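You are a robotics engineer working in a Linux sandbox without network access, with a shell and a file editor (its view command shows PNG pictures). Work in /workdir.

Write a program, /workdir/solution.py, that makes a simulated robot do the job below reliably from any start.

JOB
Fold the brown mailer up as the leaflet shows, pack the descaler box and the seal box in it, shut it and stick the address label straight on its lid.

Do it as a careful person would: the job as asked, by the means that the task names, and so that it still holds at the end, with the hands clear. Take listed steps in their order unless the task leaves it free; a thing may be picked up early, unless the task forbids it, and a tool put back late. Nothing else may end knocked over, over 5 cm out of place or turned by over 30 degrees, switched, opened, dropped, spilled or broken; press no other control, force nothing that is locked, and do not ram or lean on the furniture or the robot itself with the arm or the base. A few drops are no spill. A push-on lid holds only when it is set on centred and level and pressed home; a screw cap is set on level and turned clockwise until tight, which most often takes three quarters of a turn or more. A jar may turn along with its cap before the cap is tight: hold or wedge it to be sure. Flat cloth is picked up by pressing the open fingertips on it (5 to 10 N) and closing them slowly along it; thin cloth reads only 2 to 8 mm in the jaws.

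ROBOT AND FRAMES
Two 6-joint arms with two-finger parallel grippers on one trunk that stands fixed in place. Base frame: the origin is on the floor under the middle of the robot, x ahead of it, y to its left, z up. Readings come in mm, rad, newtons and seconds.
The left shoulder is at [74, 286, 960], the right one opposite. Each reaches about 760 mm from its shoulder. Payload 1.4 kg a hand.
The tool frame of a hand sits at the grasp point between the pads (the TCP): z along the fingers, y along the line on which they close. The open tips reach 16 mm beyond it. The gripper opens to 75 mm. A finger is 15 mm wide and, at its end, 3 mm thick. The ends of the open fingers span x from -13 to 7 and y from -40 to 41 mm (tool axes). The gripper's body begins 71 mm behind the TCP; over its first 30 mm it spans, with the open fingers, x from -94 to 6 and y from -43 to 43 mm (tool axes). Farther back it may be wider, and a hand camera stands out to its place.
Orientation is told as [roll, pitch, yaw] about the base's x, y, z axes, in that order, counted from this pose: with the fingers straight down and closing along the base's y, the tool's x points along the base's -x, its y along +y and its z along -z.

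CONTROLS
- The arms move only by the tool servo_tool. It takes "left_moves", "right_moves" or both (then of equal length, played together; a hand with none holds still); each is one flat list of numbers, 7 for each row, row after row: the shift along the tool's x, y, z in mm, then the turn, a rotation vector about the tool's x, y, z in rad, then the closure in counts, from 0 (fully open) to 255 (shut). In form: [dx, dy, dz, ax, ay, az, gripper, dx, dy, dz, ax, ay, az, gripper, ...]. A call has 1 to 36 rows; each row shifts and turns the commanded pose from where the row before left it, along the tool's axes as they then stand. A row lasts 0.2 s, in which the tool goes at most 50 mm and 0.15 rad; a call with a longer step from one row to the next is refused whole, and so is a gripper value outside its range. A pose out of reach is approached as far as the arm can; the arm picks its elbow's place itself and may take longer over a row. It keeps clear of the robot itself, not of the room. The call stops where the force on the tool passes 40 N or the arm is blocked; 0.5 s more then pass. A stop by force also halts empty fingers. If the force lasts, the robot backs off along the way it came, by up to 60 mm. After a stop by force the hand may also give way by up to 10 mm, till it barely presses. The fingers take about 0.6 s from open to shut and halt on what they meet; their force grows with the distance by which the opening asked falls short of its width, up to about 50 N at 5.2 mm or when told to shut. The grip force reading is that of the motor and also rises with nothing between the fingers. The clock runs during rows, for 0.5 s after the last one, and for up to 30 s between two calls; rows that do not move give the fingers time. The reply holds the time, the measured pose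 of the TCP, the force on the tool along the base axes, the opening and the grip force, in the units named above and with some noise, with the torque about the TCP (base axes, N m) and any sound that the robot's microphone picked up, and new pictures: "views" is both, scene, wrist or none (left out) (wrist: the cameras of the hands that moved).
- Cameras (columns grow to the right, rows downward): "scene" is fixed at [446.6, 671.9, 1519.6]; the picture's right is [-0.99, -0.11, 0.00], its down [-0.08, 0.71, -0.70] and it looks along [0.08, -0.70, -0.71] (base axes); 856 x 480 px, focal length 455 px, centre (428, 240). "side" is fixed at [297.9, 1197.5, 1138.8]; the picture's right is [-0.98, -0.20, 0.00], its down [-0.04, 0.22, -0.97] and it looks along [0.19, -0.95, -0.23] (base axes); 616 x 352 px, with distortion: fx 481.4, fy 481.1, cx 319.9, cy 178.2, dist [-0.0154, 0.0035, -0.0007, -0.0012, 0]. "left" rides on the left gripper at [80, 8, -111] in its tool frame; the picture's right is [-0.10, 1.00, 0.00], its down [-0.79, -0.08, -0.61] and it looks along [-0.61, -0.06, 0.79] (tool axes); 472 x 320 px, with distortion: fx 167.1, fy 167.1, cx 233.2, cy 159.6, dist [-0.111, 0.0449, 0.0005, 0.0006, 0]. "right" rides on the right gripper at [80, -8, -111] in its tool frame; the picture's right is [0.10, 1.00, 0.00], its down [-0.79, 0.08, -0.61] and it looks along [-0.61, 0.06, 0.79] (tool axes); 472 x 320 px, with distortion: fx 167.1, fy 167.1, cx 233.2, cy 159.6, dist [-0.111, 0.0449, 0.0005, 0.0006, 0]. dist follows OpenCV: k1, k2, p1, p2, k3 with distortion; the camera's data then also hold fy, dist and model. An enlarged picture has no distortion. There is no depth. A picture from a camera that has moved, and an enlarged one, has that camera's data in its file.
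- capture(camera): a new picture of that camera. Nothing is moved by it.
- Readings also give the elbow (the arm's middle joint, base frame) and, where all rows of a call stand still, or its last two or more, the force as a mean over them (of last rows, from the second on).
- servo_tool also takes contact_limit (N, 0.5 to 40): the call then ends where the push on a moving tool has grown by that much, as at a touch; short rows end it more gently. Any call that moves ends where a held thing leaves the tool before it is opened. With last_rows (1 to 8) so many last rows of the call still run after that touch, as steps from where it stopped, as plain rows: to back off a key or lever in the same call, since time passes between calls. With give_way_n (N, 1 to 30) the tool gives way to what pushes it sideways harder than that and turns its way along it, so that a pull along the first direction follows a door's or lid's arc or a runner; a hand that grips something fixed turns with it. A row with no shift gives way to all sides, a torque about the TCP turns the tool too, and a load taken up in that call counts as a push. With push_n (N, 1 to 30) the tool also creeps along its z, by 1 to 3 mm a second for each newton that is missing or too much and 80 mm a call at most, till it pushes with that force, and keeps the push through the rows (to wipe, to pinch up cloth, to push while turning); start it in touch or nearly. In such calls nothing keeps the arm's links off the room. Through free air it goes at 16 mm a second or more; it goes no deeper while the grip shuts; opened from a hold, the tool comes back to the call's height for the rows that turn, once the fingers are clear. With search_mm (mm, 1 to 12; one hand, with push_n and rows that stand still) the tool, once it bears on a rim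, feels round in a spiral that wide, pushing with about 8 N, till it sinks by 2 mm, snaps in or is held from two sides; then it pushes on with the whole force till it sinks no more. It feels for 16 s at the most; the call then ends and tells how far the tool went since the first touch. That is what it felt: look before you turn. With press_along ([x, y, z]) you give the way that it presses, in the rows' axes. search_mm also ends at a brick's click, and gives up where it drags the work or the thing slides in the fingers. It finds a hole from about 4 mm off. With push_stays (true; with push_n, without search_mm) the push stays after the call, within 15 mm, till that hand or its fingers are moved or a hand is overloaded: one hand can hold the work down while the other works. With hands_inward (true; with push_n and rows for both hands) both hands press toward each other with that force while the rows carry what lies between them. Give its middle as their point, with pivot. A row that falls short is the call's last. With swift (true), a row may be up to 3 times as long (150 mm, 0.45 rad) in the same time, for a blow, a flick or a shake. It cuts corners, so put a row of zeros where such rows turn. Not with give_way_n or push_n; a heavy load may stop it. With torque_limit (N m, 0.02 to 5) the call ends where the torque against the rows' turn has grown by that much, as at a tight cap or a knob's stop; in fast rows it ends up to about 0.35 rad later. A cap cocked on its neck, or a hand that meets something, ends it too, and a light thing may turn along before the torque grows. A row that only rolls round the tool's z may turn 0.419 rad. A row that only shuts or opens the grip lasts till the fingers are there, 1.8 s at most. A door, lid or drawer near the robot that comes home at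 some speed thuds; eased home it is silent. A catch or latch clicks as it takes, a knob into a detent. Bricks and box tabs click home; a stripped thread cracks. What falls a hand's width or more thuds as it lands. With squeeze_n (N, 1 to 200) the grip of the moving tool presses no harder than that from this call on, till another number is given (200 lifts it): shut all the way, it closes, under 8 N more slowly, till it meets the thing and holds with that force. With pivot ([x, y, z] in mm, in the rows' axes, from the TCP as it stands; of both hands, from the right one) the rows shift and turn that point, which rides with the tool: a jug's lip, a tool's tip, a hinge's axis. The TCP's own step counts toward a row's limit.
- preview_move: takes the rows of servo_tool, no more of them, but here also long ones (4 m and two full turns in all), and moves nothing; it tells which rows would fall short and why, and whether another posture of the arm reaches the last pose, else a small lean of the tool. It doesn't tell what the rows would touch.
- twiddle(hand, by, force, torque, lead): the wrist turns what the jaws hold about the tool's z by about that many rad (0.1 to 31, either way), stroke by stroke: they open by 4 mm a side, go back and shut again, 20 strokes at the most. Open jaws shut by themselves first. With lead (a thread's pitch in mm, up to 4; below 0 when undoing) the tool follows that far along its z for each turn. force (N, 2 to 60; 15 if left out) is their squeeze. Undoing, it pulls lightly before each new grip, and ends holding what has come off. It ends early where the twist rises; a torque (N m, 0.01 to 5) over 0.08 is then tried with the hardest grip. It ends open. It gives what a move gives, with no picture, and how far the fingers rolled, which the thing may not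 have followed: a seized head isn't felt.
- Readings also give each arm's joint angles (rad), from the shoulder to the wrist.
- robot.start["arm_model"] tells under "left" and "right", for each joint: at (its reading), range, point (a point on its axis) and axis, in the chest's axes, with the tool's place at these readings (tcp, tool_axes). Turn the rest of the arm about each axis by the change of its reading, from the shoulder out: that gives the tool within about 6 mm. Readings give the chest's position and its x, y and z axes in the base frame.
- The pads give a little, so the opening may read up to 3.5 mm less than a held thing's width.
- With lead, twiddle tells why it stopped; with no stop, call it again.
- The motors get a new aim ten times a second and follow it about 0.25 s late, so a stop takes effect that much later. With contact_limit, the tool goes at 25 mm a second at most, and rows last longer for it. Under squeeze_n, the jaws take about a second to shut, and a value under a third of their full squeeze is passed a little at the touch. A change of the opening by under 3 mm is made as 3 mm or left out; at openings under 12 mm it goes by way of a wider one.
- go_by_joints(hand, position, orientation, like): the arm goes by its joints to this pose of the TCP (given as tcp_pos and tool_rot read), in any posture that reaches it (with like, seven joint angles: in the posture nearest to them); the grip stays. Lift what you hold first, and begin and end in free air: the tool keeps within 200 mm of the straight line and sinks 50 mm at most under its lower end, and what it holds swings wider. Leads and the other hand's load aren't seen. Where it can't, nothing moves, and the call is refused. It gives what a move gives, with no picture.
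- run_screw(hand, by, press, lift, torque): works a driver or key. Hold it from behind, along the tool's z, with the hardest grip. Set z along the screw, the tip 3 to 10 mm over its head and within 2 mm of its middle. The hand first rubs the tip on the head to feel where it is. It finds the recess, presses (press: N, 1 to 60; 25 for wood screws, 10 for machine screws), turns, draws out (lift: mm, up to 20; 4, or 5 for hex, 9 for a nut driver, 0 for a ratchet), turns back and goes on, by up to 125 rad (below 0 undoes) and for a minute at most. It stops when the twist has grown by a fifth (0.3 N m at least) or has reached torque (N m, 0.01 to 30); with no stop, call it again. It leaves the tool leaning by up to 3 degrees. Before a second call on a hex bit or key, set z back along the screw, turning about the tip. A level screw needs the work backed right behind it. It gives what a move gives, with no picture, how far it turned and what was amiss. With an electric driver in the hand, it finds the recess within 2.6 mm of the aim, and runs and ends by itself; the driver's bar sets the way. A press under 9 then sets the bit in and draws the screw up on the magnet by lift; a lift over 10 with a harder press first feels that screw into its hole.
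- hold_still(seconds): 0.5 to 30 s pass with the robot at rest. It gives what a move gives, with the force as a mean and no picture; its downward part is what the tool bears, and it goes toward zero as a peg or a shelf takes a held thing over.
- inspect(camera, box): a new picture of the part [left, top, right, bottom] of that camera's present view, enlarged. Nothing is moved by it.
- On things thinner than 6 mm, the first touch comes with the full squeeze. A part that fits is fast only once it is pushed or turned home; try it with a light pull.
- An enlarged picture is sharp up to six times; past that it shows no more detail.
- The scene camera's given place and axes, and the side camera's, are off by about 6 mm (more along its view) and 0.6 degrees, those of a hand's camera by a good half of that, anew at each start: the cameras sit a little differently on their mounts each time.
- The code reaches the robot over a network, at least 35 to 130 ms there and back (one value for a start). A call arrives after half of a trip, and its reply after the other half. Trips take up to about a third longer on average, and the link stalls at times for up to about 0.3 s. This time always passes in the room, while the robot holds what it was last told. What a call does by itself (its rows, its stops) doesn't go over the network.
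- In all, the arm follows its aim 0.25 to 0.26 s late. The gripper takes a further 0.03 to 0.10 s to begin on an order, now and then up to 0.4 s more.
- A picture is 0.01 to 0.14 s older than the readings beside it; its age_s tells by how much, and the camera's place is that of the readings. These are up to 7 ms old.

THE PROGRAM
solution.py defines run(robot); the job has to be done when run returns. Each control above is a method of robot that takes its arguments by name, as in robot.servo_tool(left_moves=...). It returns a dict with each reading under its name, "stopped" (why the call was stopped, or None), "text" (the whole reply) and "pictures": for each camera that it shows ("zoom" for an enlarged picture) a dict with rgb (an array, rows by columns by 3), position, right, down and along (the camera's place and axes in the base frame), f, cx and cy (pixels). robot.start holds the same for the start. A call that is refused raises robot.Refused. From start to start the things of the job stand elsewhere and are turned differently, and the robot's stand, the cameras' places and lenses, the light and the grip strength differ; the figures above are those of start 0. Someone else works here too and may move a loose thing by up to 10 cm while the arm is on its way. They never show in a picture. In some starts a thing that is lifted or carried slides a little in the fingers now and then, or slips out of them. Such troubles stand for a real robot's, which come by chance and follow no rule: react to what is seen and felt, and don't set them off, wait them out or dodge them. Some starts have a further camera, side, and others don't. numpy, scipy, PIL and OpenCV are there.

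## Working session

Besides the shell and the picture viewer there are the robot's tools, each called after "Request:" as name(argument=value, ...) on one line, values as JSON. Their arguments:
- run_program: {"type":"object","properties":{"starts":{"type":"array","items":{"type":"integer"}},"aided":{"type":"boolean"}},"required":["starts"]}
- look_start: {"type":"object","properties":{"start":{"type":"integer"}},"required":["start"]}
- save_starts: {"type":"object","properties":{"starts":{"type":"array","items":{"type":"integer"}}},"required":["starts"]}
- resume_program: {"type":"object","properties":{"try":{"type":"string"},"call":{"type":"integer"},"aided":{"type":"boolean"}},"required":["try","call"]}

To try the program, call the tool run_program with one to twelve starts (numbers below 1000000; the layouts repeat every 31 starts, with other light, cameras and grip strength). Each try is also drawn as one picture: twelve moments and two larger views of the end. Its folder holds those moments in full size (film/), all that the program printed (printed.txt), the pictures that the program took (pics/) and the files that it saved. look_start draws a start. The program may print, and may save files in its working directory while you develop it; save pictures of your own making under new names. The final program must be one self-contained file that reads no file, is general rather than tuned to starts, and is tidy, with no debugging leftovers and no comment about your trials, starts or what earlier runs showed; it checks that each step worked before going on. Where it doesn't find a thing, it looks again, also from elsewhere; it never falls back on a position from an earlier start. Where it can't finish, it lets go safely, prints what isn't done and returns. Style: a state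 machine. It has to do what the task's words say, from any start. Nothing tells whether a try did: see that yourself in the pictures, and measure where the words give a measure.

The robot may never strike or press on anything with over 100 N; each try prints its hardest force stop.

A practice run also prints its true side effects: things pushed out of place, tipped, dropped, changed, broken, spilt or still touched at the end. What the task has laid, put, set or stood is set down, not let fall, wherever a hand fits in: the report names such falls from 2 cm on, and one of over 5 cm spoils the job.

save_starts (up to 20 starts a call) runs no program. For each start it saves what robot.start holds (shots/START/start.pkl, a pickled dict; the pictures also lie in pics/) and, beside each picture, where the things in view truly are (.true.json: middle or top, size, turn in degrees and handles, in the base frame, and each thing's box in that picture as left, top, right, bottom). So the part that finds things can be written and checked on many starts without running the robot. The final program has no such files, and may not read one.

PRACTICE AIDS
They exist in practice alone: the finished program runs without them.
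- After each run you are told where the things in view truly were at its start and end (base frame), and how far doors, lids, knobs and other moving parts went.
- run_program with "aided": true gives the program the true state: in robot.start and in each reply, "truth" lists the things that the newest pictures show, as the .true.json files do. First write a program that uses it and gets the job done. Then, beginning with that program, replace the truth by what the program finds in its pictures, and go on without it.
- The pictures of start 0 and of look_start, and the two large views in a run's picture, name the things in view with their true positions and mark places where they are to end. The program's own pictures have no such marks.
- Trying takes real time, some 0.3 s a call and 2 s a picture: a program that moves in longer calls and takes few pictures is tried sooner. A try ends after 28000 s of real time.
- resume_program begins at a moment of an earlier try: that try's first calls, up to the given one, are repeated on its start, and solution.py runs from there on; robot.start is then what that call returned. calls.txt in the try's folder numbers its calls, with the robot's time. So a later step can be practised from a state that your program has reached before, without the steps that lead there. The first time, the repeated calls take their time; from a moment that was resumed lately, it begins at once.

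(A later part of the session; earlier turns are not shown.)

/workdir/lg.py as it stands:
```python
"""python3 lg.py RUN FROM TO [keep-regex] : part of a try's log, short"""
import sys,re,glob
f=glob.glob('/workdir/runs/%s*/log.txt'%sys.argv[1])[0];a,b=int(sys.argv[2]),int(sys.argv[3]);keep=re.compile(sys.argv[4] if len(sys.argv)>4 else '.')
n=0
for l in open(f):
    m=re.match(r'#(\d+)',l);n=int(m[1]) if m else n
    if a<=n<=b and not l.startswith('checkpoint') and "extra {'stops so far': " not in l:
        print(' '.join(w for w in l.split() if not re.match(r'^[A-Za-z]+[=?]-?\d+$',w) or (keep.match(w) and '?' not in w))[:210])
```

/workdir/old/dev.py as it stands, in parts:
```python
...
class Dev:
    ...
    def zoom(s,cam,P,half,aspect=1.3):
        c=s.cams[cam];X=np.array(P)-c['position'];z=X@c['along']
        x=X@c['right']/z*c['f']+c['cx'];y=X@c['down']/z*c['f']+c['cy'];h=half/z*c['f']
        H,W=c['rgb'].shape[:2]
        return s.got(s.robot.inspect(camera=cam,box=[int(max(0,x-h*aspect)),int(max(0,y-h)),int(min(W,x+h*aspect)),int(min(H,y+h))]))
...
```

Request:
run_program(starts=[0,1,3,4,6,7], aided=true)

```text
start 0: the program ran to its end; ended at 1460 s after 989 calls; force stops 1, the hardest at 40 N; side effects: sp box front is still touched; sp box right side is still touched; sp box right inner is still touched; sp box right roll is still touched; picture: runs/092_start0/film.png
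truly, at the start (base frame, mm): brown mailer middle [424.0, 115.0, 741.0], turned -84.0 degrees; descaler box middle [561.0, -416.0, 762.0], turned -17.0 degrees; brown mailer inside top [428.0, 115.0, 743.0], turned -84.0 degrees; seal box middle [586.0, -335.0, 761.0], turned -17.0 degrees; address label middle [616.0, -241.0, 827.0], turned -17.0 degrees; brown mailer right front ear middle [345.0, -16.0, 741.0], turned to -0.0 degrees (shut 90.0, open 0.0); brown mailer front wall middle [332.0, 106.0, 741.0], turned to 0.0 degrees (shut 90.0, open 0.0); brown mailer right outer wall middle [437.0, -15.0, 741.0], turned to 0.0 degrees (shut 90.0, open 0.0); brown mailer right wall top middle [440.0, -49.0, 741.0], turned to 0.0 degrees (shut 90.0, open 0.0); brown mailer left front ear middle [321.0, 228.0, 741.0], turned to -0.0 degrees (shut 90.0, open 0.0); brown mailer right inner wall middle [443.0, -84.0, 741.0], turned to 0.0 degrees (shut 90.0, open 0.0); brown mailer left outer wall middle [412.0, 244.0, 741.0], turned to 0.0 degrees (shut 90.0, open 0.0); brown mailer right back ear middle [527.0, 2.0, 741.0], turned to 0.0 degrees (shut 90.0, open 0.0); brown mailer back wall middle [517.0, 124.0, 741.0], turned to -0.0 degrees (shut 90.0, open 0.0); brown mailer left wall top middle [408.0, 279.0, 741.0], turned to 0.0 degrees (shut 90.0, open 0.0); brown mailer left inner wall middle [405.0, 313.0, 741.0], turned to 0.0 degrees (shut 90.0, open 0.0)
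truly, at the end (base frame, mm): brown mailer middle [392.0, 284.0, 741.0], turned -71.0 degrees; descaler box middle [561.0, -416.0, 762.0], turned -17.0 degrees; brown mailer inside top [395.0, 285.0, 743.0], turned -71.0 degrees; seal box middle [586.0, -335.0, 761.0], turned -17.0 degrees; address label middle [616.0, -241.0, 827.0], turned -17.0 degrees; brown mailer right outer wall middle [423.0, 191.0, 773.0], turned to 90.4 degrees (shut 90.0, open 0.0); brown mailer right inner wall middle [421.0, 197.0, 776.0], turned to 112.8 degrees (shut 90.0, open 0.0); brown mailer right front ear middle [389.0, 183.0, 773.0], turned to 89.9 degrees (shut 90.0, open 0.0); brown mailer right wall top middle [422.0, 194.0, 806.0], turned to 67.1 degrees (shut 90.0, open 0.0); brown mailer right back ear middle [454.0, 204.0, 771.0], turned to 89.9 degrees (shut 90.0, open 0.0); brown mailer left front ear middle [287.0, 376.0, 771.0], turned to -15.4 degrees (shut 90.0, open 0.0); brown mailer front wall middle [332.0, 264.0, 773.0], turned to 88.1 degrees (shut 90.0, open 0.0); brown mailer left outer wall middle [350.0, 407.0, 742.0], turned to 0.7 degrees (shut 90.0, open 0.0); brown mailer back wall middle [449.0, 303.0, 773.0], turned to 91.3 degrees (shut 90.0, open 0.0); brown mailer left wall top middle [339.0, 440.0, 742.0], turned to -0.0 degrees (shut 90.0, open 0.0); brown mailer right lid wing middle [491.0, 201.0, 865.0], turned to -0.1 degrees (shut 90.0, open 0.0)
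truly, parts that move: brown mailer right front ear turns from 90 (shut) to 0 (open) degrees: -0 at the start, -30.8 to 154.6 on the way, 89.9 at the end; brown mailer front wall turns from 90 (shut) to 0 (open) degrees: 0 at the start, 0 to 149.9 on the way, 88.1 at the end; brown mailer right outer wall turns from 90 (shut) to 0 (open) degrees: 0 at the start, -0.7 to 90.5 on the way, 90.4 at the end; brown mailer right wall top turns from 90 (shut) to 0 (open) degrees: 0 at the start, -3.9 to 98.2 on the way, 67.1 at the end; brown mailer left front ear turns from 90 (shut) to 0 (open) degrees: -0 at the start, -30.8 to 1.5 on the way, -15.4 at the end; brown mailer right inner wall turns from 90 (shut) to 0 (open) degrees: 0 at the start, 0 to 122.8 on the way, 112.8 at the end; brown mailer left outer wall turns from 90 (shut) to 0 (open) degrees: 0 at the start, -0.1 to 1.5 on the way, 0.7 at the end; brown mailer right back ear turns from 90 (shut) to 0 (open) degrees: 0 at the start, -78.8 to 152.1 on the way, 89.9 at the end
reached
rolling_right_side
#225 raising_front: a move was cut short: stopped in row 2 (right hand): the arm was blocked (hand on somethin
#886 rolling_right_side: the right tabs did not click
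#933 rolling_right_side: a move was cut short: row 1 (row 1: the arm would meet the other arm; short by 23.0 mm and
#988 rolling_right_side: the right tabs did not click

start 1: the program ran to its end; ended at 1101 s after 754 calls; force stops 0; side effects: none; picture: runs/092_start1/film.png
truly, at the start (base frame, mm): brown mailer middle [410.0, 231.0, 741.0], turned -63.0 degrees; descaler box middle [424.0, -114.0, 762.0], turned -139.0 degrees; brown mailer inside top [414.0, 232.0, 743.0], turned -63.0 degrees; seal box middle [480.0, -178.0, 761.0], turned -139.0 degrees; address label middle [543.0, -253.0, 827.0], turned -139.0 degrees; brown mailer front wall middle [327.0, 189.0, 741.0], turned to 0.0 degrees (shut 90.0, open 0.0); brown mailer right front ear middle [383.0, 80.0, 741.0], turned to -0.0 degrees (shut 90.0, open 0.0); brown mailer left front ear middle [273.0, 299.0, 741.0], turned to -0.0 degrees (shut 90.0, open 0.0); brown mailer right outer wall middle [468.0, 114.0, 741.0], turned to 0.0 degrees (shut 90.0, open 0.0); brown mailer right wall top middle [484.0, 83.0, 741.0], turned to 0.0 degrees (shut 90.0, open 0.0); brown mailer left outer wall middle [352.0, 347.0, 741.0], turned to 0.0 degrees (shut 90.0, open 0.0); brown mailer right inner wall middle [499.0, 53.0, 741.0], turned to 0.0 degrees (shut 90.0, open 0.0); brown mailer back wall middle [493.0, 272.0, 741.0], turned to -0.0 degrees (shut 90.0, open 0.0); brown mailer left wall top middle [336.0, 378.0, 741.0], turned to 0.0 degrees (shut 90.0, open 0.0); brown mailer right back ear middle [547.0, 162.0, 741.0], turned to 0.0 degrees (shut 90.0, open 0.0); brown mailer left inner wall middle [321.0, 409.0, 741.0], turned to 0.0 degrees (shut 90.0, open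 0.0)
truly, at the end (base frame, mm): brown mailer middle [396.0, 275.0, 741.0], turned 4.0 degrees; descaler box middle [424.0, -114.0, 762.0], turned -139.0 degrees; brown mailer inside top [396.0, 279.0, 743.0], turned 4.0 degrees; seal box middle [480.0, -178.0, 761.0], turned -139.0 degrees; address label middle [543.0, -253.0, 827.0], turned -139.0 degrees; brown mailer tuck flap middle [389.0, 375.0, 947.0], turned to -18.5 degrees (shut 90.0, open 0.0); brown mailer left lid wing middle [280.0, 346.0, 864.0], turned to -0.0 degrees (shut 90.0, open 0.0); brown mailer lid middle [391.0, 353.0, 863.0], turned to -1.3 degrees (shut 90.0, open 0.0); brown mailer left back ear middle [273.0, 347.0, 770.0], turned to -33.2 degrees (shut 90.0, open 0.0); brown mailer back wall middle [391.0, 341.0, 773.0], turned to 82.8 degrees (shut 90.0, open 0.0); brown mailer right lid wing middle [501.0, 361.0, 864.0], turned to -0.0 degrees (shut 90.0, open 0.0); brown mailer left outer wall middle [266.0, 266.0, 742.0], turned to 0.5 degrees (shut 90.0, open 0.0); brown mailer left wall top middle [232.0, 264.0, 742.0], turned to -0.0 degrees (shut 90.0, open 0.0); brown mailer left inner wall middle [197.0, 261.0, 742.0], turned to -0.0 degrees (shut 90.0, open 0.0); brown mailer right back ear middle [508.0, 364.0, 770.0], turned to -33.2 degrees (shut 90.0, open 0.0); brown mailer left front ear middle [280.0, 181.0, 759.0], turned to 1.1 degrees (shut 90.0, open 0.0)
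truly, parts that move: brown mailer front wall turns from 90 (shut) to 0 (open) degrees: 0 at the start, 0 to 95.2 on the way, 34.8 at the end; brown mailer right front ear turns from 90 (shut) to 0 (open) degrees: -0 at the start, -0 to 0.1 on the way, 0 at the end; brown mailer left front ear turns from 90 (shut) to 0 (open) degrees: -0 at the start, -0 to 1.4 on the way, 1.1 at the end; brown mailer right outer wall turns from 90 (shut) to 0 (open) degrees: 0 at the start, 0 to 0.5 on the way, 0.2 at the end; brown mailer right wall top turns from 90 (shut) to 0 (open) degrees: 0 at the start, -0.1 to 0 on the way, -0.1 at the end; brown mailer left outer wall turns from 90 (shut) to 0 (open) degrees: 0 at the start, 0 to 1.2 on the way, 0.5 at the end; brown mailer right inner wall turns from 90 (shut) to 0 (open) degrees: 0 at the start, 0 to 0 on the way, 0 at the end; brown mailer back wall turns from 90 (shut) to 0 (open) degrees: -0 at the start, -0 to 159.7 on the way, 82.8 at the end
reached
raising_front

start 3: the program ran to its end; ended at 1197 s after 787 calls; force stops 0; side effects: sp box front is still touched; sp box right side is still touched; sp box right roll is still touched; sp box right inner is still touched; picture: runs/092_start3/film.png
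truly, at the start (base frame, mm): brown mailer middle [359.0, 215.0, 741.0], turned -51.0 degrees; descaler box middle [651.0, -135.0, 762.0], turned 106.0 degrees; brown mailer inside top [362.0, 217.0, 743.0], turned -51.0 degrees; seal box middle [570.0, -159.0, 761.0], turned 106.0 degrees; address label middle [476.0, -186.0, 827.0], turned 106.0 degrees; brown mailer front wall middle [286.0, 156.0, 741.0], turned to 0.0 degrees (shut 90.0, open 0.0); brown mailer right front ear middle [364.0, 62.0, 741.0], turned to -0.0 degrees (shut 90.0, open 0.0); brown mailer right outer wall middle [440.0, 113.0, 741.0], turned to 0.0 degrees (shut 90.0, open 0.0); brown mailer right wall top middle [462.0, 86.0, 741.0], turned to 0.0 degrees (shut 90.0, open 0.0); brown mailer left front ear middle [210.0, 252.0, 741.0], turned to -0.0 degrees (shut 90.0, open 0.0); brown mailer back wall middle [431.0, 273.0, 741.0], turned to -0.0 degrees (shut 90.0, open 0.0); brown mailer right inner wall middle [484.0, 60.0, 741.0], turned to 0.0 degrees (shut 90.0, open 0.0); brown mailer left outer wall middle [277.0, 316.0, 741.0], turned to 0.0 degrees (shut 90.0, open 0.0); brown mailer right back ear middle [507.0, 177.0, 741.0], turned to 0.0 degrees (shut 90.0, open 0.0); brown mailer left wall top middle [255.0, 343.0, 741.0], turned to 0.0 degrees (shut 90.0, open 0.0); brown mailer left back ear middle [353.0, 367.0, 741.0], turned to 0.0 degrees (shut 90.0, open 0.0)
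truly, at the end (base frame, mm): brown mailer middle [408.0, 258.0, 741.0], turned -74.0 degrees; descaler box middle [651.0, -135.0, 762.0], turned 106.0 degrees; brown mailer inside top [411.0, 260.0, 743.0], turned -74.0 degrees; seal box middle [570.0, -159.0, 761.0], turned 106.0 degrees; address label middle [476.0, -186.0, 827.0], turned 106.0 degrees; brown mailer right outer wall middle [438.0, 155.0, 772.0], turned to 72.7 degrees (shut 90.0, open 0.0); brown mailer right inner wall middle [432.0, 175.0, 802.0], turned to 105.6 degrees (shut 90.0, open 0.0); brown mailer right front ear middle [401.0, 157.0, 772.0], turned to 88.0 degrees (shut 90.0, open 0.0); brown mailer right back ear middle [466.0, 176.0, 771.0], turned to 89.0 degrees (shut 90.0, open 0.0); brown mailer right wall top middle [441.0, 146.0, 805.0], turned to 12.9 degrees (shut 90.0, open 0.0); brown mailer left front ear middle [302.0, 352.0, 771.0], turned to -27.8 degrees (shut 90.0, open 0.0); brown mailer front wall middle [348.0, 241.0, 773.0], turned to 88.4 degrees (shut 90.0, open 0.0); brown mailer left outer wall middle [371.0, 383.0, 742.0], turned to 0.7 degrees (shut 90.0, open 0.0); brown mailer back wall middle [466.0, 276.0, 773.0], turned to 91.7 degrees (shut 90.0, open 0.0); brown mailer right lid wing middle [503.0, 171.0, 865.0], turned to -0.0 degrees (shut 90.0, open 0.0); brown mailer left wall top middle [361.0, 417.0, 742.0], turned to 0.9 degrees (shut 90.0, open 0.0)
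truly, parts that move: brown mailer front wall turns from 90 (shut) to 0 (open) degrees: 0 at the start, 0 to 155.6 on the way, 88.4 at the end; brown mailer right front ear turns from 90 (shut) to 0 (open) degrees: -0 at the start, -51.3 to 150.7 on the way, 88 at the end; brown mailer right outer wall turns from 90 (shut) to 0 (open) degrees: 0 at the start, -2.4 to 90.4 on the way, 72.7 at the end; brown mailer right wall top turns from 90 (shut) to 0 (open) degrees: 0 at the start, -1 to 71.6 on the way, 12.9 at the end; brown mailer left front ear turns from 90 (shut) to 0 (open) degrees: -0 at the start, -51.3 to 1.4 on the way, -27.8 at the end; brown mailer back wall turns from 90 (shut) to 0 (open) degrees: -0 at the start, -0 to 160.9 on the way, 91.7 at the end; brown mailer right inner wall turns from 90 (shut) to 0 (open) degrees: 0 at the start, -4.4 to 117.2 on the way, 105.6 at the end; brown mailer left outer wall turns from 90 (shut) to 0 (open) degrees: 0 at the start, 0 to 5 on the way, 0.7 at the end
reached
rolling_right_side
#196 raising_front: a move was cut short: stopped in row 2 (right hand): the arm was blocked (hand on somethin
#244 raising_front: a move was cut short: stopped in row 2 (right hand): the arm was blocked (hand on somethin
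#734 rolling_right_side: the right tabs did not click
#786 rolling_right_side: the right tabs did not click

start 4: the program ran to its end; ended at 1364 s after 898 calls; force stops 1, the hardest at 40 N; side effects: none; picture: runs/092_start4/film.png
truly, at the start (base frame, mm): brown mailer middle [437.0, 276.0, 741.0], turned -93.0 degrees; descaler box middle [379.0, -166.0, 762.0], turned -84.0 degrees; brown mailer inside top [441.0, 276.0, 743.0], turned -93.0 degrees; seal box middle [463.0, -158.0, 761.0], turned -84.0 degrees; address label middle [561.0, -149.0, 827.0], turned -84.0 degrees; brown mailer right front ear middle [339.0, 158.0, 741.0], turned to -0.0 degrees (shut 90.0, open 0.0); brown mailer right outer wall middle [430.0, 146.0, 741.0], turned to 0.0 degrees (shut 90.0, open 0.0); brown mailer front wall middle [344.0, 281.0, 741.0], turned to 0.0 degrees (shut 90.0, open 0.0); brown mailer right wall top middle [428.0, 111.0, 741.0], turned to 0.0 degrees (shut 90.0, open 0.0); brown mailer right inner wall middle [427.0, 77.0, 741.0], turned to 0.0 degrees (shut 90.0, open 0.0); brown mailer right back ear middle [522.0, 149.0, 741.0], turned to 0.0 degrees (shut 90.0, open 0.0); brown mailer back wall middle [530.0, 271.0, 741.0], turned to -0.0 degrees (shut 90.0, open 0.0); brown mailer left front ear middle [351.0, 403.0, 741.0], turned to -0.0 degrees (shut 90.0, open 0.0); brown mailer left outer wall middle [443.0, 406.0, 741.0], turned to 0.0 degrees (shut 90.0, open 0.0); brown mailer right lid wing middle [616.0, 156.0, 741.0], turned to 0.0 degrees (shut 90.0, open 0.0); brown mailer left wall top middle [445.0, 441.0, 741.0], turned to 0.0 degrees (shut 90.0, open 0.0)
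truly, at the end (base frame, mm): brown mailer middle [359.0, 194.0, 741.0], turned -88.0 degrees; descaler box middle [358.0, 224.0, 753.0], turned -177.0 degrees; brown mailer inside top [363.0, 194.0, 743.0], turned -88.0 degrees; seal box middle [360.0, 159.0, 752.0], turned -178.0 degrees; address label middle [365.0, 183.0, 804.0], turned -89.0 degrees; brown mailer left wall top middle [356.0, 289.0, 805.0], turned to 86.1 degrees (shut 90.0, open 0.0); brown mailer left front ear middle [321.0, 288.0, 772.0], turned to 89.5 degrees (shut 90.0, open 0.0); brown mailer left outer wall middle [356.0, 292.0, 773.0], turned to 89.6 degrees (shut 90.0, open 0.0); brown mailer left lid wing middle [356.0, 281.0, 779.0], turned to 89.1 degrees (shut 90.0, open 0.0); brown mailer left inner wall middle [356.0, 285.0, 774.0], turned to 93.2 degrees (shut 90.0, open 0.0); brown mailer left back ear middle [389.0, 290.0, 771.0], turned to 89.6 degrees (shut 90.0, open 0.0); brown mailer lid middle [359.0, 194.0, 802.0], turned to 91.1 degrees (shut 90.0, open 0.0); brown mailer front wall middle [297.0, 192.0, 773.0], turned to 89.3 degrees (shut 90.0, open 0.0); brown mailer tuck flap middle [300.0, 192.0, 772.0], turned to 88.5 degrees (shut 90.0, open 0.0); brown mailer back wall middle [420.0, 196.0, 773.0], turned to 91.1 degrees (shut 90.0, open 0.0)
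truly, parts that move: brown mailer right front ear turns from 90 (shut) to 0 (open) degrees: -0 at the start, -5.7 to 152.5 on the way, 89.5 at the end; brown mailer right outer wall turns from 90 (shut) to 0 (open) degrees: 0 at the start, 0 to 90.4 on the way, 89.6 at the end; brown mailer front wall turns from 90 (shut) to 0 (open) degrees: 0 at the start, 0 to 137.8 on the way, 89.3 at the end; brown mailer right wall top turns from 90 (shut) to 0 (open) degrees: 0 at the start, 0 to 99.3 on the way, 88.1 at the end; brown mailer right inner wall turns from 90 (shut) to 0 (open) degrees: 0 at the start, 0 to 111.2 on the way, 91.2 at the end; brown mailer right back ear turns from 90 (shut) to 0 (open) degrees: 0 at the start, -74.6 to 155.2 on the way, 89.6 at the end; brown mailer back wall turns from 90 (shut) to 0 (open) degrees: -0 at the start, -0.1 to 161.7 on the way, 91.1 at the end; brown mailer left front ear turns from 90 (shut) to 0 (open) degrees: -0 at the start, -5.7 to 151.3 on the way, 89.5 at the end
reached
checking
#219 raising_front: a move was cut short: stopped in row 2 (right hand): the arm was blocked; the commanded po
#282 raising_front: a move was cut short: stopped in row 2 (right hand): the arm was blocked (hand on somethin
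#730 folding_flap: the right hand cannot reach [507. 102. 998.]

start 6: the program ran to its end; ended at 1360 s after 935 calls; force stops 0; side effects: none; picture: runs/092_start6/film.png
truly, at the start (base frame, mm): brown mailer middle [439.0, 63.0, 741.0], turned -96.0 degrees; descaler box middle [457.0, -231.0, 762.0], turned -167.0 degrees; brown mailer inside top [443.0, 62.0, 743.0], turned -96.0 degrees; seal box middle [475.0, -314.0, 761.0], turned -167.0 degrees; address label middle [497.0, -409.0, 827.0], turned -167.0 degrees; brown mailer right front ear middle [336.0, -50.0, 741.0], turned to -0.0 degrees (shut 90.0, open 0.0); brown mailer front wall middle [347.0, 72.0, 741.0], turned to 0.0 degrees (shut 90.0, open 0.0); service pack board middle [482.0, -343.0, 746.0], turned -167.0 degrees; brown mailer right outer wall middle [427.0, -67.0, 741.0], turned to 0.0 degrees (shut 90.0, open 0.0); label feeder middle [505.0, -446.0, 789.0], turned -167.0 degrees; brown mailer right inner wall middle [420.0, -135.0, 741.0], turned to 0.0 degrees (shut 90.0, open 0.0); brown mailer right wall top middle [423.0, -101.0, 741.0], turned to 0.0 degrees (shut 90.0, open 0.0); brown mailer left front ear middle [360.0, 194.0, 741.0], turned to -0.0 degrees (shut 90.0, open 0.0); brown mailer right back ear middle [519.0, -68.0, 741.0], turned to 0.0 degrees (shut 90.0, open 0.0); brown mailer left outer wall middle [452.0, 192.0, 741.0], turned to 0.0 degrees (shut 90.0, open 0.0); brown mailer back wall middle [532.0, 54.0, 741.0], turned to -0.0 degrees (shut 90.0, open 0.0)
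truly, at the end (base frame, mm): brown mailer middle [348.0, 195.0, 741.0], turned -90.0 degrees; descaler box middle [348.0, 225.0, 753.0], turned -180.0 degrees; brown mailer inside top [352.0, 195.0, 743.0], turned -90.0 degrees; seal box middle [344.0, 161.0, 752.0], turned -180.0 degrees; address label middle [350.0, 183.0, 804.0], turned -91.0 degrees; brown mailer lid middle [348.0, 195.0, 802.0], turned to 91.1 degrees (shut 90.0, open 0.0); brown mailer front wall middle [286.0, 195.0, 773.0], turned to 89.3 degrees (shut 90.0, open 0.0); brown mailer tuck flap middle [289.0, 195.0, 772.0], turned to 88.5 degrees (shut 90.0, open 0.0); brown mailer right wall top middle [347.0, 100.0, 805.0], turned to 84.2 degrees (shut 90.0, open 0.0); brown mailer left wall top middle [348.0, 290.0, 805.0], turned to 83.3 degrees (shut 90.0, open 0.0); brown mailer right front ear middle [313.0, 100.0, 772.0], turned to 89.5 degrees (shut 90.0, open 0.0); brown mailer right lid wing middle [348.0, 108.0, 779.0], turned to 89.9 degrees (shut 90.0, open 0.0); brown mailer right inner wall middle [347.0, 104.0, 774.0], turned to 95.1 degrees (shut 90.0, open 0.0); brown mailer left lid wing middle [348.0, 282.0, 779.0], turned to 90.1 degrees (shut 90.0, open 0.0); brown mailer right outer wall middle [347.0, 97.0, 773.0], turned to 89.6 degrees (shut 90.0, open 0.0); brown mailer left inner wall middle [348.0, 287.0, 774.0], turned to 96.0 degrees (shut 90.0, open 0.0)
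truly, parts that move: brown mailer right front ear turns from 90 (shut) to 0 (open) degrees: -0 at the start, -62.8 to 151.2 on the way, 89.5 at the end; brown mailer front wall turns from 90 (shut) to 0 (open) degrees: 0 at the start, 0 to 159.6 on the way, 89.3 at the end; brown mailer right outer wall turns from 90 (shut) to 0 (open) degrees: 0 at the start, 0 to 90.4 on the way, 89.6 at the end; brown mailer right inner wall turns from 90 (shut) to 0 (open) degrees: 0 at the start, 0 to 107.6 on the way, 95.1 at the end; brown mailer right wall top turns from 90 (shut) to 0 (open) degrees: 0 at the start, 0 to 99.5 on the way, 84.2 at the end; brown mailer left front ear turns from 90 (shut) to 0 (open) degrees: -0 at the start, -62.8 to 148.4 on the way, 89.5 at the end; brown mailer right back ear turns from 90 (shut) to 0 (open) degrees: 0 at the start, -78.8 to 150.1 on the way, 89.6 at the end; brown mailer left outer wall turns from 90 (shut) to 0 (open) degrees: 0 at the start, -0.2 to 90.4 on the way, 89.6 at the end
reached
sticking_label
#909 sticking_label: a move was cut short: row 1 (row 1: the arm would meet the other arm; short by 27.0 mm and
#917 sticking_label: a move was cut short: row 1 (row 1: the arm would meet the other arm; short by 18.0 mm and
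#926 sticking_label: a move was cut short: row 1 (row 1: the arm would meet the other arm; short by 14.0 mm and
#934 sticking_label: a move was cut short: row 1 (row 1: the arm would meet the other arm; short by 24.0 mm and

start 7: the program ran to its end; ended at 1548 s after 980 calls; force stops 0; side effects: none; picture: runs/092_start7/film.png
truly, at the start (base frame, mm): brown mailer middle [385.0, 95.0, 741.0], turned -109.0 degrees; descaler box middle [628.0, -238.0, 762.0], turned 120.0 degrees; brown mailer inside top [388.0, 94.0, 743.0], turned -109.0 degrees; seal box middle [554.0, -280.0, 761.0], turned 120.0 degrees; address label middle [469.0, -329.0, 827.0], turned 120.0 degrees; brown mailer right front ear middle [258.0, 9.0, 741.0], turned to -0.0 degrees (shut 90.0, open 0.0); brown mailer right outer wall middle [343.0, -28.0, 741.0], turned to 0.0 degrees (shut 90.0, open 0.0); brown mailer right wall top middle [332.0, -61.0, 741.0], turned to 0.0 degrees (shut 90.0, open 0.0); brown mailer front wall middle [297.0, 125.0, 741.0], turned to 0.0 degrees (shut 90.0, open 0.0); brown mailer right inner wall middle [321.0, -93.0, 741.0], turned to 0.0 degrees (shut 90.0, open 0.0); brown mailer right back ear middle [432.0, -50.0, 741.0], turned to 0.0 degrees (shut 90.0, open 0.0); label feeder middle [436.0, -348.0, 789.0], turned 120.0 degrees; brown mailer back wall middle [473.0, 66.0, 741.0], turned to -0.0 degrees (shut 90.0, open 0.0); brown mailer left front ear middle [337.0, 241.0, 741.0], turned to -0.0 degrees (shut 90.0, open 0.0); brown mailer left outer wall middle [426.0, 219.0, 741.0], turned to 0.0 degrees (shut 90.0, open 0.0); brown mailer right lid wing middle [525.0, -69.0, 741.0], turned to 0.0 degrees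 (shut 90.0, open 0.0)
truly, at the end (base frame, mm): brown mailer middle [338.0, 200.0, 741.0], turned -87.0 degrees; descaler box middle [333.0, 230.0, 753.0], turned -176.0 degrees; brown mailer inside top [342.0, 200.0, 743.0], turned -87.0 degrees; seal box middle [340.0, 166.0, 752.0], turned -177.0 degrees; address label middle [348.0, 191.0, 804.0], turned -84.0 degrees; brown mailer left wall top middle [332.0, 295.0, 805.0], turned to 87.1 degrees (shut 90.0, open 0.0); brown mailer left front ear middle [298.0, 293.0, 772.0], turned to 89.5 degrees (shut 90.0, open 0.0); brown mailer left outer wall middle [332.0, 299.0, 773.0], turned to 89.6 degrees (shut 90.0, open 0.0); brown mailer left lid wing middle [333.0, 286.0, 779.0], turned to 92.3 degrees (shut 90.0, open 0.0); brown mailer left inner wall middle [333.0, 291.0, 774.0], turned to 92.3 degrees (shut 90.0, open 0.0); brown mailer left back ear middle [366.0, 297.0, 771.0], turned to 89.6 degrees (shut 90.0, open 0.0); brown mailer lid middle [339.0, 200.0, 802.0], turned to 91.2 degrees (shut 90.0, open 0.0); label feeder middle [436.0, -348.0, 789.0], turned 120.0 degrees; brown mailer front wall middle [277.0, 196.0, 773.0], turned to 89.4 degrees (shut 90.0, open 0.0); brown mailer tuck flap middle [280.0, 197.0, 772.0], turned to 88.4 degrees (shut 90.0, open 0.0); brown mailer back wall middle [399.0, 204.0, 773.0], turned to 91.0 degrees (shut 90.0, open 0.0)
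truly, parts that move: brown mailer right front ear turns from 90 (shut) to 0 (open) degrees: -0 at the start, -70.6 to 147.5 on the way, 89.5 at the end; brown mailer right outer wall turns from 90 (shut) to 0 (open) degrees: 0 at the start, -2 to 90.4 on the way, 89.6 at the end; brown mailer right wall top turns from 90 (shut) to 0 (open) degrees: 0 at the start, -0.2 to 85.4 on the way, 82.7 at the end; brown mailer front wall turns from 90 (shut) to 0 (open) degrees: 0 at the start, 0 to 161.3 on the way, 89.4 at the end; brown mailer right inner wall turns from 90 (shut) to 0 (open) degrees: 0 at the start, -0.1 to 111.5 on the way, 96.6 at the end; brown mailer right back ear turns from 90 (shut) to 0 (open) degrees: 0 at the start, -78.8 to 152.9 on the way, 89.6 at the end; brown mailer back wall turns from 90 (shut) to 0 (open) degrees: -0 at the start, -0 to 162.7 on the way, 91 at the end; brown mailer left front ear turns from 90 (shut) to 0 (open) degrees: -0 at the start, -70.6 to 149.4 on the way, 89.5 at the end
reached
checking
#805 folding_flap: the right hand cannot reach [502. 147. 977.]
```

```bash
cd /workdir; cp -r src old/src_092; for n in 0 1 3 4 6 7; do echo "== $n"; grep -E 'MARK|TROUBLE' runs/092_start$n/log.txt | sed -E 's/ \|.*//; s/MARK //' | cut -c1-200 | tr '\n' ' ' | sed -E 's/ t[0-9]+//g'; echo; done
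```

```text
== 0
#0 fetching #14 fetching #16 calibrating #86 placing #105 placing #122 placing #136 placing #136 raising_back #194 raising_back #194 raising_front #225 TROUBLE a move was cut short: stopped in row 2 (right hand): the arm was blocked (hand on something outside); the commanded pose is now the measured one ['94, in raising_front', '163, in raise_fr #240 raising_front #297 raising_front #368 raising_front #421 raising_front #478 raising_front #538 raising_front #611 raising_front #691 raising_front #753 raising_front #754 folding_right_ears #797 raising_right_side #837 raising_right_side #837 rolling_right_side #886 TROUBLE the right tabs did not click ['118, in rolling_right_side', '400, in roll_side'] #901 rolling_right_side #933 TROUBLE a move was cut short: row 1 (row 1: the arm would meet the other arm; short by 23.0 mm and 0.07 rad) ['118, in rolling_right_side', '400, in roll_side', '420, in seat_tabs', '260, in move #950 rolling_right_side #988 TROUBLE the right tabs did not click ['118, in rolling_right_side', '400, in roll_side'] 
== 1
#0 fetching #14 fetching #16 calibrating #86 placing #106 placing #123 placing #135 placing #135 raising_back #184 raising_back #184 raising_front #243 raising_front #295 raising_front #349 raising_front #404 raising_front #461 raising_front #517 raising_front #575 raising_front #631 raising_front #688 raising_front 
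== 3
#0 fetching #14 fetching #23 fetching #25 calibrating #95 placing #111 placing #128 placing #128 raising_back #167 raising_back #167 raising_front #196 TROUBLE a move was cut short: stopped in row 2 (right hand): the arm was blocked (hand on something outside); the commanded pose is now the measured one ['94, in raising_front', '163, in raise_fr #211 raising_front #244 TROUBLE a move was cut short: stopped in row 2 (right hand): the arm was blocked (hand on something outside); the commanded pose is now the measured one ['94, in raising_front', '163, in raise_fr #259 raising_front #317 raising_front #373 raising_front #429 raising_front #485 raising_front #544 raising_front #602 raising_front #603 folding_right_ears #646 raising_right_side #687 raising_right_side #687 rolling_right_side #734 TROUBLE the right tabs did not click ['118, in rolling_right_side', '400, in roll_side'] #749 rolling_right_side #786 TROUBLE the right tabs did not click ['118, in rolling_right_side', '400, in roll_side'] 
== 4
#0 fetching #10 fetching #12 calibrating #82 placing #100 placing #116 placing #129 placing #129 raising_back #172 raising_back #172 raising_front #219 TROUBLE a move was cut short: stopped in row 2 (right hand): the arm was blocked; the commanded pose is now the measured one ['94, in raising_front', '184, in raise_front_wall', '78, in crush', ' #234 raising_front #282 TROUBLE a move was cut short: stopped in row 2 (right hand): the arm was blocked (hand on something outside); the commanded pose is now the measured one ['94, in raising_front', '184, in raise_fr #297 raising_front #297 folding_right_ears #336 raising_right_side #370 raising_right_side #370 rolling_right_side #419 folding_left_ears #463 raising_left_side #493 raising_left_side #493 rolling_left_side #524 placing_for_packing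 #542 surveying #554 packing_descaler #584 packing_descaler #587 packing_seals #610 packing_seals #613 placing_for_wings #630 folding_left_wing #676 folding_left_wing #676 folding_right_wing #726 folding_right_wing #726 folding_flap #730 TROUBLE the right hand cannot reach [507. 102. 998.] ['197, in folding_flap', '565, in crease_flap', '432, in crease', '99, in swing', '260, in move', '283, in play'] #745 folding_flap #775 folding_flap #775 placing_for_lid #787 shutting #797 shutting #824 shutting #824 peeling_label #839 sticking_label #863 pressing_label #893 checking 
== 6
#0 fetching #15 fetching #28 fetching #30 calibrating #100 placing #120 placing #135 placing #146 placing #146 raising_back #199 raising_back #199 raising_front #267 raising_front #338 raising_front #339 folding_right_ears #381 raising_right_side #418 raising_right_side #418 rolling_right_side #461 folding_left_ears #512 raising_left_side #544 raising_left_side #544 rolling_left_side #576 placing_for_packing #595 surveying #616 packing_descaler #646 packing_descaler #649 packing_seals #679 packing_seals #682 placing_for_wings #696 folding_left_wing #742 folding_left_wing #742 folding_right_wing #795 folding_right_wing #795 folding_flap #820 folding_flap #820 placing_for_lid #830 shutting #840 shutting #866 shutting #866 peeling_label #885 sticking_label #909 TROUBLE a move was cut short: row 1 (row 1: the arm would meet the other arm; short by 27.0 mm and 0.017 rad) ['230, in sticking_label', '294, in stick', '260, in move', '307, in play'] #917 TROUBLE a move was cut short: row 1 (row 1: the arm would meet the other arm; short by 18.0 mm and 0.0 rad) ['32, in recover', '182, in clear_hands', '170, in let_go', '260, in move', '307, in pl #926 TROUBLE a move was cut short: row 1 (row 1: the arm would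 meet the other arm; short by 14.0 mm and 0.0 rad) ['32, in recover', '182, in clear_hands', '170, in let_go', '260, in move', '307, in pl #934 TROUBLE a move was cut short: row 1 (row 1: the arm would meet the other arm; short by 24.0 mm and 0.017 rad) ['32, in recover', '182, in clear_hands', '170, in let_go', '260, in move', '307, in  
== 7
#0 fetching #14 fetching #27 fetching #29 calibrating #99 placing #119 placing #134 placing #148 placing #148 raising_back #198 raising_back #198 raising_front #270 raising_front #335 raising_front #336 folding_right_ears #380 raising_right_side #419 raising_right_side #419 rolling_right_side #468 folding_left_ears #513 raising_left_side #544 raising_left_side #544 rolling_left_side #575 placing_for_packing #597 surveying #609 packing_descaler #642 packing_descaler #645 packing_seals #679 packing_seals #682 placing_for_wings #696 folding_left_wing #743 folding_left_wing #743 folding_right_wing #795 folding_right_wing #795 folding_flap #805 TROUBLE the right hand cannot reach [502. 147. 977.] ['197, in folding_flap', '565, in crease_flap', '435, in crease', '260, in move', '283, in play'] #820 folding_flap #851 folding_flap #851 placing_for_lid #863 shutting #874 shutting #903 shutting #903 peeling_label #920 sticking_label #944 pressing_label #975 checking 
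```

```bash
cd /workdir; ls runs/092_start7/film; python3 - <<'EOF'
import cv2,glob,numpy as np
ims=[]
for n in (4,6,7):
    f=sorted(glob.glob(f'/workdir/runs/092_start{n}/pics/*left.png'))[-1] if n!=6 else sorted(glob.glob(f'/workdir/runs/092_start{n}/pics/*zoom.png'))[-1]
    im=cv2.imread(f);ims.append(cv2.resize(im,(int(im.shape[1]*320/im.shape[0]),320)))
cv2.imwrite('/workdir/pics/m.png',np.hstack(ims))
EOF
```

```text
00_0s.png
01_33s.png
02_81s.png
03_146s.png
04_251s.png
05_383s.png
06_526s.png
07_687s.png
08_849s.png
09_1048s.png
10_1299s.png
11_1548s.png
```

View /workdir/pics/m.png

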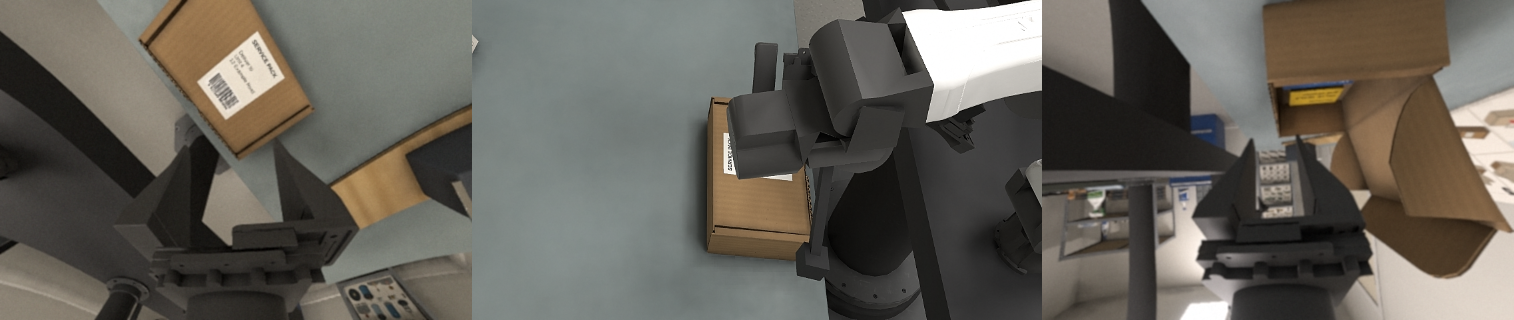

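```bash
cd /workdir; python3 lg.py 092_start1 184 296 '^(F|B|LID)='; echo; python3 lg.py 092_start7 198 336 '^(F|B)='
```

```text
#184 seen q0.84 [398.5 205.9] 6.1 back=93~1 lid=2~2 flap=-20~4 | 406,203,741 y6 B=93
#184 MARK raising_back t318 | 406,203,741 y6 B=93
#184 MARK raising_front t318 | 406,203,741 y6 B=93
#189 lifted |l e-1,1,-1 F0,0,1 o4 g2.4 | 404,286,768 y6 t10 B=90 LID=1
#193 under |r e2,1,1 F0,2,-2 o9 | 404,287,768 y6 t10 B=90 LID=1
#199 seen q0.81 [401.9 293.5] 6.5 front=18~1 back=87~1 lid=3~1 | 409,291,747 y6 t5 B=91 LID=2
#204 pinned |l e-1,1,-2 F-0,0,-17 o39 |r e2,3,1 F0,2,-2 o9 | 409,291,741 y6 B=91 F=13 LID=2
#205 lift 25 |r e-2,8,-3 F-0,-0,5 o31 | 409,291,741 y6 B=91 F=27 LID=2
#206 lift 42 |r e-3,1,-12 F-0,0,5 o42 | 409,291,742 y6 B=91 F=29 LID=2
#207 lift 58 |r e-5,-9,-20 F1,4,3 o52 | 408,292,741 y6 B=91 F=33 LID=2
#208 lift 72 |r e-8,-8,-29 F1,5,3 o60 | 407,296,741 y4 B=90 F=34 LID=2
#209 extra {'stopped in row 2 (right hand)': 'the arm was blocked (hand on something outside); the commanded pose is now the measured one'}
#211 lift 87 |r e-14,-9,-30 F0,3,3 o56 | 405,303,741 y0 B=89 F=36 LID=2
#212 extra {'stopped in row 2 (right hand)': 'the arm was blocked (hand on something outside); the commanded pose is now the measured one'}
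#214 lift 102 |r e-15,-15,-29 F1,5,1 o46 | 403,307,741 y-1 B=88 F=40 LID=2
#221 again |r e0,-0,-1 F-1,-2,-1 o13 | 403,307,741 y-1 B=88 F=18 LID=2
#222 push 70 |r e-3,5,4 F-0,-2,-1 o6 | 403,307,741 y-1 B=88 F=18 LID=2
#223 push 90 |r e-4,7,8 F-0,-1,-2 o9 | 403,307,741 y-1 B=88 F=18 LID=2
#224 push 110 |r e-10,4,-2 F-0,-2,-1 o16 | 403,307,741 y-1 B=88 F=18 LID=2
#225 push 130 |r e-12,-10,-20 F-0,-1,-1 o19 | 403,307,741 y-1 B=88 F=18 LID=2
#226 push 140 |r e-13,-15,-30 F-0,-1,-2 o22 | 403,307,741 y-1 B=88 F=18 LID=2
#235 press 0.55 [ 41. -10. 3.] |l e-9,9,-31 F-1,2,-1 o10 |r e1,1,-0 F0,2,-9 o90 | 403,307,741 y-1 B=88 F=18 LID=2
#242 seen q0.77 [396.5 310.5] -0.5 front=22~1 back=88~1 lid=4~2 | 403,307,741 y-1 B=88 F=18 LID=2
#243 MARK raising_front t406 | 403,307,741 y-1 B=88 F=18 LID=2
#248 lifted |l e-0,-1,1 F-2,1,2 o8 g2.4 | 394,292,764 y-1 t9 B=89 F=18 LID=2
#253 under |r e7,-4,2 F-0,-1,-2 o22 | 394,292,764 y-1 t9 B=89 F=18 LID=2
#259 seen q0.71 [391.9 295.5] -0.3 front=30~1 back=91~1 lid=1~1 | 399,291,741 y-1 B=90 F=18 LID=2
#264 pinned |l e0,-1,-2 F-1,1,-13 o31 |r e6,-3,2 F-0,-1,-2 o22 | 399,291,741 y-1 B=90 F=18 LID=2
#265 lift 25 |r e4,5,4 F-1,-4,2 o14 | 399,291,741 y-1 B=90 F=31 LID=2
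#266 lift 42 |r e2,-6,-2 F-0,-1,2 o24 | 399,291,741 y-1 B=90 F=35 LID=2
#267 lift 58 |r e-1,-7,-5 F0,2,0 o28 | 398,293,741 y-2 B=90 F=46 LID=2
#268 lift 72 |r e-7,-8,-11 F1,4,-0 o32 | 398,296,741 y-4 B=89 F=51 LID=2
#269 lift 87 |r e-8,-3,-7 F1,4,-0 o27 | 397,297,741 y-4 B=89 F=73 LID=2
#270 lift 102 |r e-3,0,-1 F1,4,-1 o13 | 397,297,741 y-4 B=89 F=95 LID=2
#275 again |r e2,11,20 F0,-0,-3 o20 | 397,298,741 y-4 B=89 F=51 LID=2
#276 push 70 |r e-3,19,23 F-0,-3,-1 o11 | 397,298,741 y-4 B=89 F=46 LID=2
#277 push 90 |r e-5,11,11 F-0,-3,-0 o9 | 397,298,741 y-4 B=89 F=46 LID=2
#278 push 110 |r e-5,4,6 F-0,-2,-1 o21 | 397,298,741 y-4 B=89 F=46 LID=2
#279 push 130 |r e-9,-16,-21 F-0,-1,-2 o19 | 397,298,741 y-4 B=89 F=46 LID=2
#280 push 140 |r e-10,-17,-29 F0,-0,-2 o25 | 397,298,741 y-4 B=89 F=38 LID=2
#287 press 0.55 [ 41. -16. 3.] |l e-8,8,-30 F-1,1,-1 o10 |r e1,1,-1 F0,1,-9 o91 | 397,298,741 y-4 B=89 F=35 LID=2
#294 seen q0.68 [389.9 300.9] -4.0 front=31~4 back=88~2 lid=5~3 | 397,298,741 y-4 B=89 F=35 LID=2
#295 MARK raising_front t478 | 397,298,741 y-4 B=89 F=35 LID=2

#198 seen q0.81 [403.9 214. ] 8.9 back=97~1 lid=-8~2 flap=-1~2 | 392,223,741 y10 B=98
#198 MARK raising_back t350 | 392,223,741 y10 B=98
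#198 MARK raising_front t350 | 392,223,741 y10 B=98
#203 lifted |l e-2,0,-1 F-0,0,1 o6 g2.5 | 387,294,768 y10 t10 B=95
#207 under |r e4,-4,1 F-0,2,-2 o12 | 387,294,768 y10 t10 B=95
#213 seen q0.61 [404. 288.9] 8.7 front=15~1 back=91~1 lid=-6~2 | 390,297,746 y10 t4 B=96
#218 pinned |l e-3,1,2 F0,0,-18 o39 |r e3,-3,1 F-0,2,-2 o12 | 390,298,741 y10 B=96 F=12
#219 lift 25 |r e3,3,-7 F-1,-1,5 o31 | 390,298,741 y10 B=96 F=20
#220 lift 42 |r e3,-5,-16 F-0,2,4 o42 | 390,298,741 y10 B=96 F=24
#221 lift 58 |r e2,-11,-19 F0,6,3 o48 | 390,298,741 y10 B=96 F=33
#222 lift 72 |r e-4,-10,-29 F0,6,3 o56 | 389,301,741 y8 B=95 F=34
#223 extra {'stopped in row 2 (right hand)': 'the arm was blocked (hand on something outside); the commanded pose is now the measured one'}
#225 lift 87 |r e-12,-10,-29 F0,3,3 o52 | 387,311,741 y4 B=93 F=36
#226 extra {'stopped in row 2 (right hand)': 'the arm was blocked (hand on something outside); the commanded pose is now the measured one'}
#228 lift 102 |r e-13,-14,-28 F1,6,1 o43 | 386,317,741 y4 B=92 F=39
#235 again |r e1,-1,-2 F-1,-3,-1 o11 | 386,317,741 y4 B=92 F=19
#236 push 70 |r e2,4,5 F-0,-1,-1 o7 | 386,317,741 y4 B=92 F=19
#237 push 90 |r e-5,5,5 F-0,-1,-1 o7 | 386,317,741 y4 B=92 F=19
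#238 push 110 |r e-10,-2,-7 F-0,-0,-2 o8 | 386,317,741 y4 B=92 F=19
#239 push 130 |r e-12,-10,-17 F0,0,-2 o17 | 386,317,741 y4 B=92 F=19
#240 push 140 |r e-14,-14,-30 F-0,-0,-2 o19 | 386,317,741 y4 B=92 F=19
#247 press 0.55 [ 58. -17. 4.] |l e4,9,-28 F-1,2,-2 o10 |r e0,1,0 F1,3,-10 o90 | 386,317,741 y4 B=92 F=19
#248 press 0.8 [ 55. -18. 5.] |l e-3,-1,2 F0,4,-20 o54 |r e0,0,-0 F1,3,-10 o89 | 386,318,741 y4 B=92 F=19
#249 press 0.95 [ 54. -18. 5.] |l e-1,-0,0 F0,5,-24 o62 |r e0,0,-0 F1,3,-10 o89 | 386,318,741 y4 B=92 F=19
#250 press 1 [ 54. -17. 6.] |l e-0,0,0 F0,5,-25 o64 |r e0,0,-0 F1,3,-10 o89 | 386,318,741 y4 B=92 F=19
#251 press 1 [ 54. -17. 6.] |l e0,-0,-0 F0,5,-25 o64 |r e-0,0,0 F1,3,-10 o89 | 386,318,741 y4 B=92 F=19
#252 press 1 [ 54. -17. 6.] |l e0,0,0 F0,5,-25 o64 |r e0,0,-0 F1,3,-10 o89 | 386,318,741 y4 B=92 F=19
#253 press 1 [ 54. -17. 6.] |l e-0,-0,-0 F0,5,-25 o64 |r e0,-0,0 F1,3,-10 o89 | 386,318,741 y4 B=92 F=19
#254 press 1 [ 54. -17. 6.] |l e0,-0,0 F0,5,-25 o64 |r e0,0,-0 F1,3,-10 o89 | 386,318,741 y4 B=92 F=19
#255 press 1 [ 54. -17. 6.] |l e0,-0,-0 F0,5,-25 o64 |r e0,-0,0 F1,3,-10 o89 | 386,318,741 y4 B=92 F=19
#256 press 1 [ 54. -17. 6.] |l e0,0,0 F0,5,-25 o64 |r e0,0,-0 F1,3,-10 o90 | 386,318,741 y4 B=92 F=19
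#257 press 1 [ 54. -17. 6.] |l e0,-0,0 F0,5,-25 o64 |r e0,-0,0 F1,3,-10 o90 | 386,318,741 y4 B=92 F=19
#258 press 1 [ 54. -17. 6.] |l e0,0,-0 F0,5,-25 o64 |r e-0,0,0 F1,3,-10 o89 | 386,318,741 y4 B=92 F=19
#259 press 1 [ 54. -17. 6.] |l e-0,-0,0 F0,5,-25 o64 |r e0,-0,0 F1,3,-10 o89 | 386,318,741 y4 B=92 F=19
#260 press 1 [ 54. -17. 6.] |l e0,0,-0 F0,5,-25 o64 |r e0,0,0 F1,3,-10 o90 | 386,318,741 y4 B=92 F=19
#261 press 1 [ 54. -17. 6.] |l e0,-0,0 F0,5,-25 o64 |r e0,0,0 F1,3,-10 o90 | 386,318,741 y4 B=92 F=19
#262 press 1 [ 54. -17. 6.] |l e0,0,-0 F0,5,-25 o64 |r e0,-0,-0 F1,3,-10 o90 | 386,318,741 y4 B=92 F=19
#269 seen q0.68 [400.6 311.4] 2.3 front=21~0 back=90~1 lid=-4~2 | 386,320,741 y3 B=92 F=19
#270 MARK raising_front t459 | 386,320,741 y3 B=92 F=19
#280 lifted |l e-2,1,-5 F-3,1,4 o8 g2.5 | 381,303,768 y4 t10 B=93 F=19
#284 under |r e0,-3,1 F-0,-1,-3 o17 | 380,303,768 y3 t10 B=93 F=19
#290 seen q0.54 [396. 294.2] 2.2 front=42~4 back=91~1 lid=-5~2 | 382,303,741 y3 B=93 F=19
#297 pinned |l e4,1,1 F-0,1,-14 o30 |r e-0,-2,2 F-0,-1,-2 o17 | 382,303,741 y3 B=93 F=19
#298 lift 25 |r e1,7,6 F-1,-4,2 o16 | 382,303,741 y3 B=93 F=32
#299 lift 42 |r e-2,-2,-2 F-0,-2,2 o25 | 382,303,741 y3 B=93 F=37
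#300 lift 58 |r e-2,-8,-4 F0,2,1 o29 | 382,303,741 y3 B=93 F=48
#301 lift 72 |r e-3,-9,-9 F1,4,-0 o32 | 382,303,741 y3 B=93 F=56
#302 lift 87 |r e-4,-2,-4 F0,3,-0 o24 | 382,303,741 y3 B=93 F=83
#303 lift 102 |r e2,-1,2 F0,4,-1 o12 | 382,303,741 y3 B=93 F=99
#308 again |r e6,7,21 F1,2,-4 o20 | 382,304,741 y3 B=93 F=56
#309 push 70 |r e4,11,17 F0,1,-2 o5 | 382,304,741 y3 B=93 F=80
#310 push 90 |r e2,7,15 F-0,2,-3 o11 | 382,304,741 y3 B=93 F=92
#311 push 110 |r e1,6,14 F-1,1,-4 o31 | 382,304,741 y3 B=93 F=108
#312 push 130 |r e-4,1,0 F-1,1,-5 o51 | 382,304,741 y3 B=93 F=129
#313 push 140 |r e-5,-3,-1 F0,4,-9 o76 | 382,304,741 y3 B=93 F=137
#322 press 0.55 [ 54. -25. 30.] |l e-0,-1,-3 F0,3,-12 o32 |r e-1,-2,-4 F0,2,-9 o90 | 382,304,741 y3 B=93 F=143
#323 press 0.8 [ 54. -24. 28.] |l e-1,1,-2 F0,4,-19 o48 |r e-0,-0,-3 F0,1,-8 o92 | 382,304,741 y3 B=93 F=147
#324 press 0.95 [ 53. -23. 27.] |l e-1,1,-1 F0,5,-23 o57 |r e-1,-1,-3 F0,2,-9 o91 | 382,304,741 y3 B=93 F=149
#325 press 1 [ 53. -22. 25.] |l e-0,1,-1 F0,5,-23 o57 |r e-0,0,-1 F0,2,-9 o93 | 382,304,741 y3 B=93 F=151
#326 press 1 [ 53. -21. 23.] |l e0,1,-3 F0,5,-23 o56 |r e-0,-0,-3 F0,2,-8 o91 | 382,304,741 y3 B=93 F=155
#327 press 1 [ 53. -19. 19.] |l e0,2,-4 F0,4,-22 o54 |r e-1,-1,-4 F0,2,-8 o91 | 382,304,741 y3 B=93 F=161
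#334 seen q0.78 [396.4 323.4] 1.3 front=94~1 back=91~1 lid=-6~2 | 381,331,741 y2 B=92 F=93
#335 MARK raising_front t547 | 381,331,741 y2 B=92 F=93
#336 MARK folding_right_ears t553 | 381,331,741 y2 B=92 F=93
```

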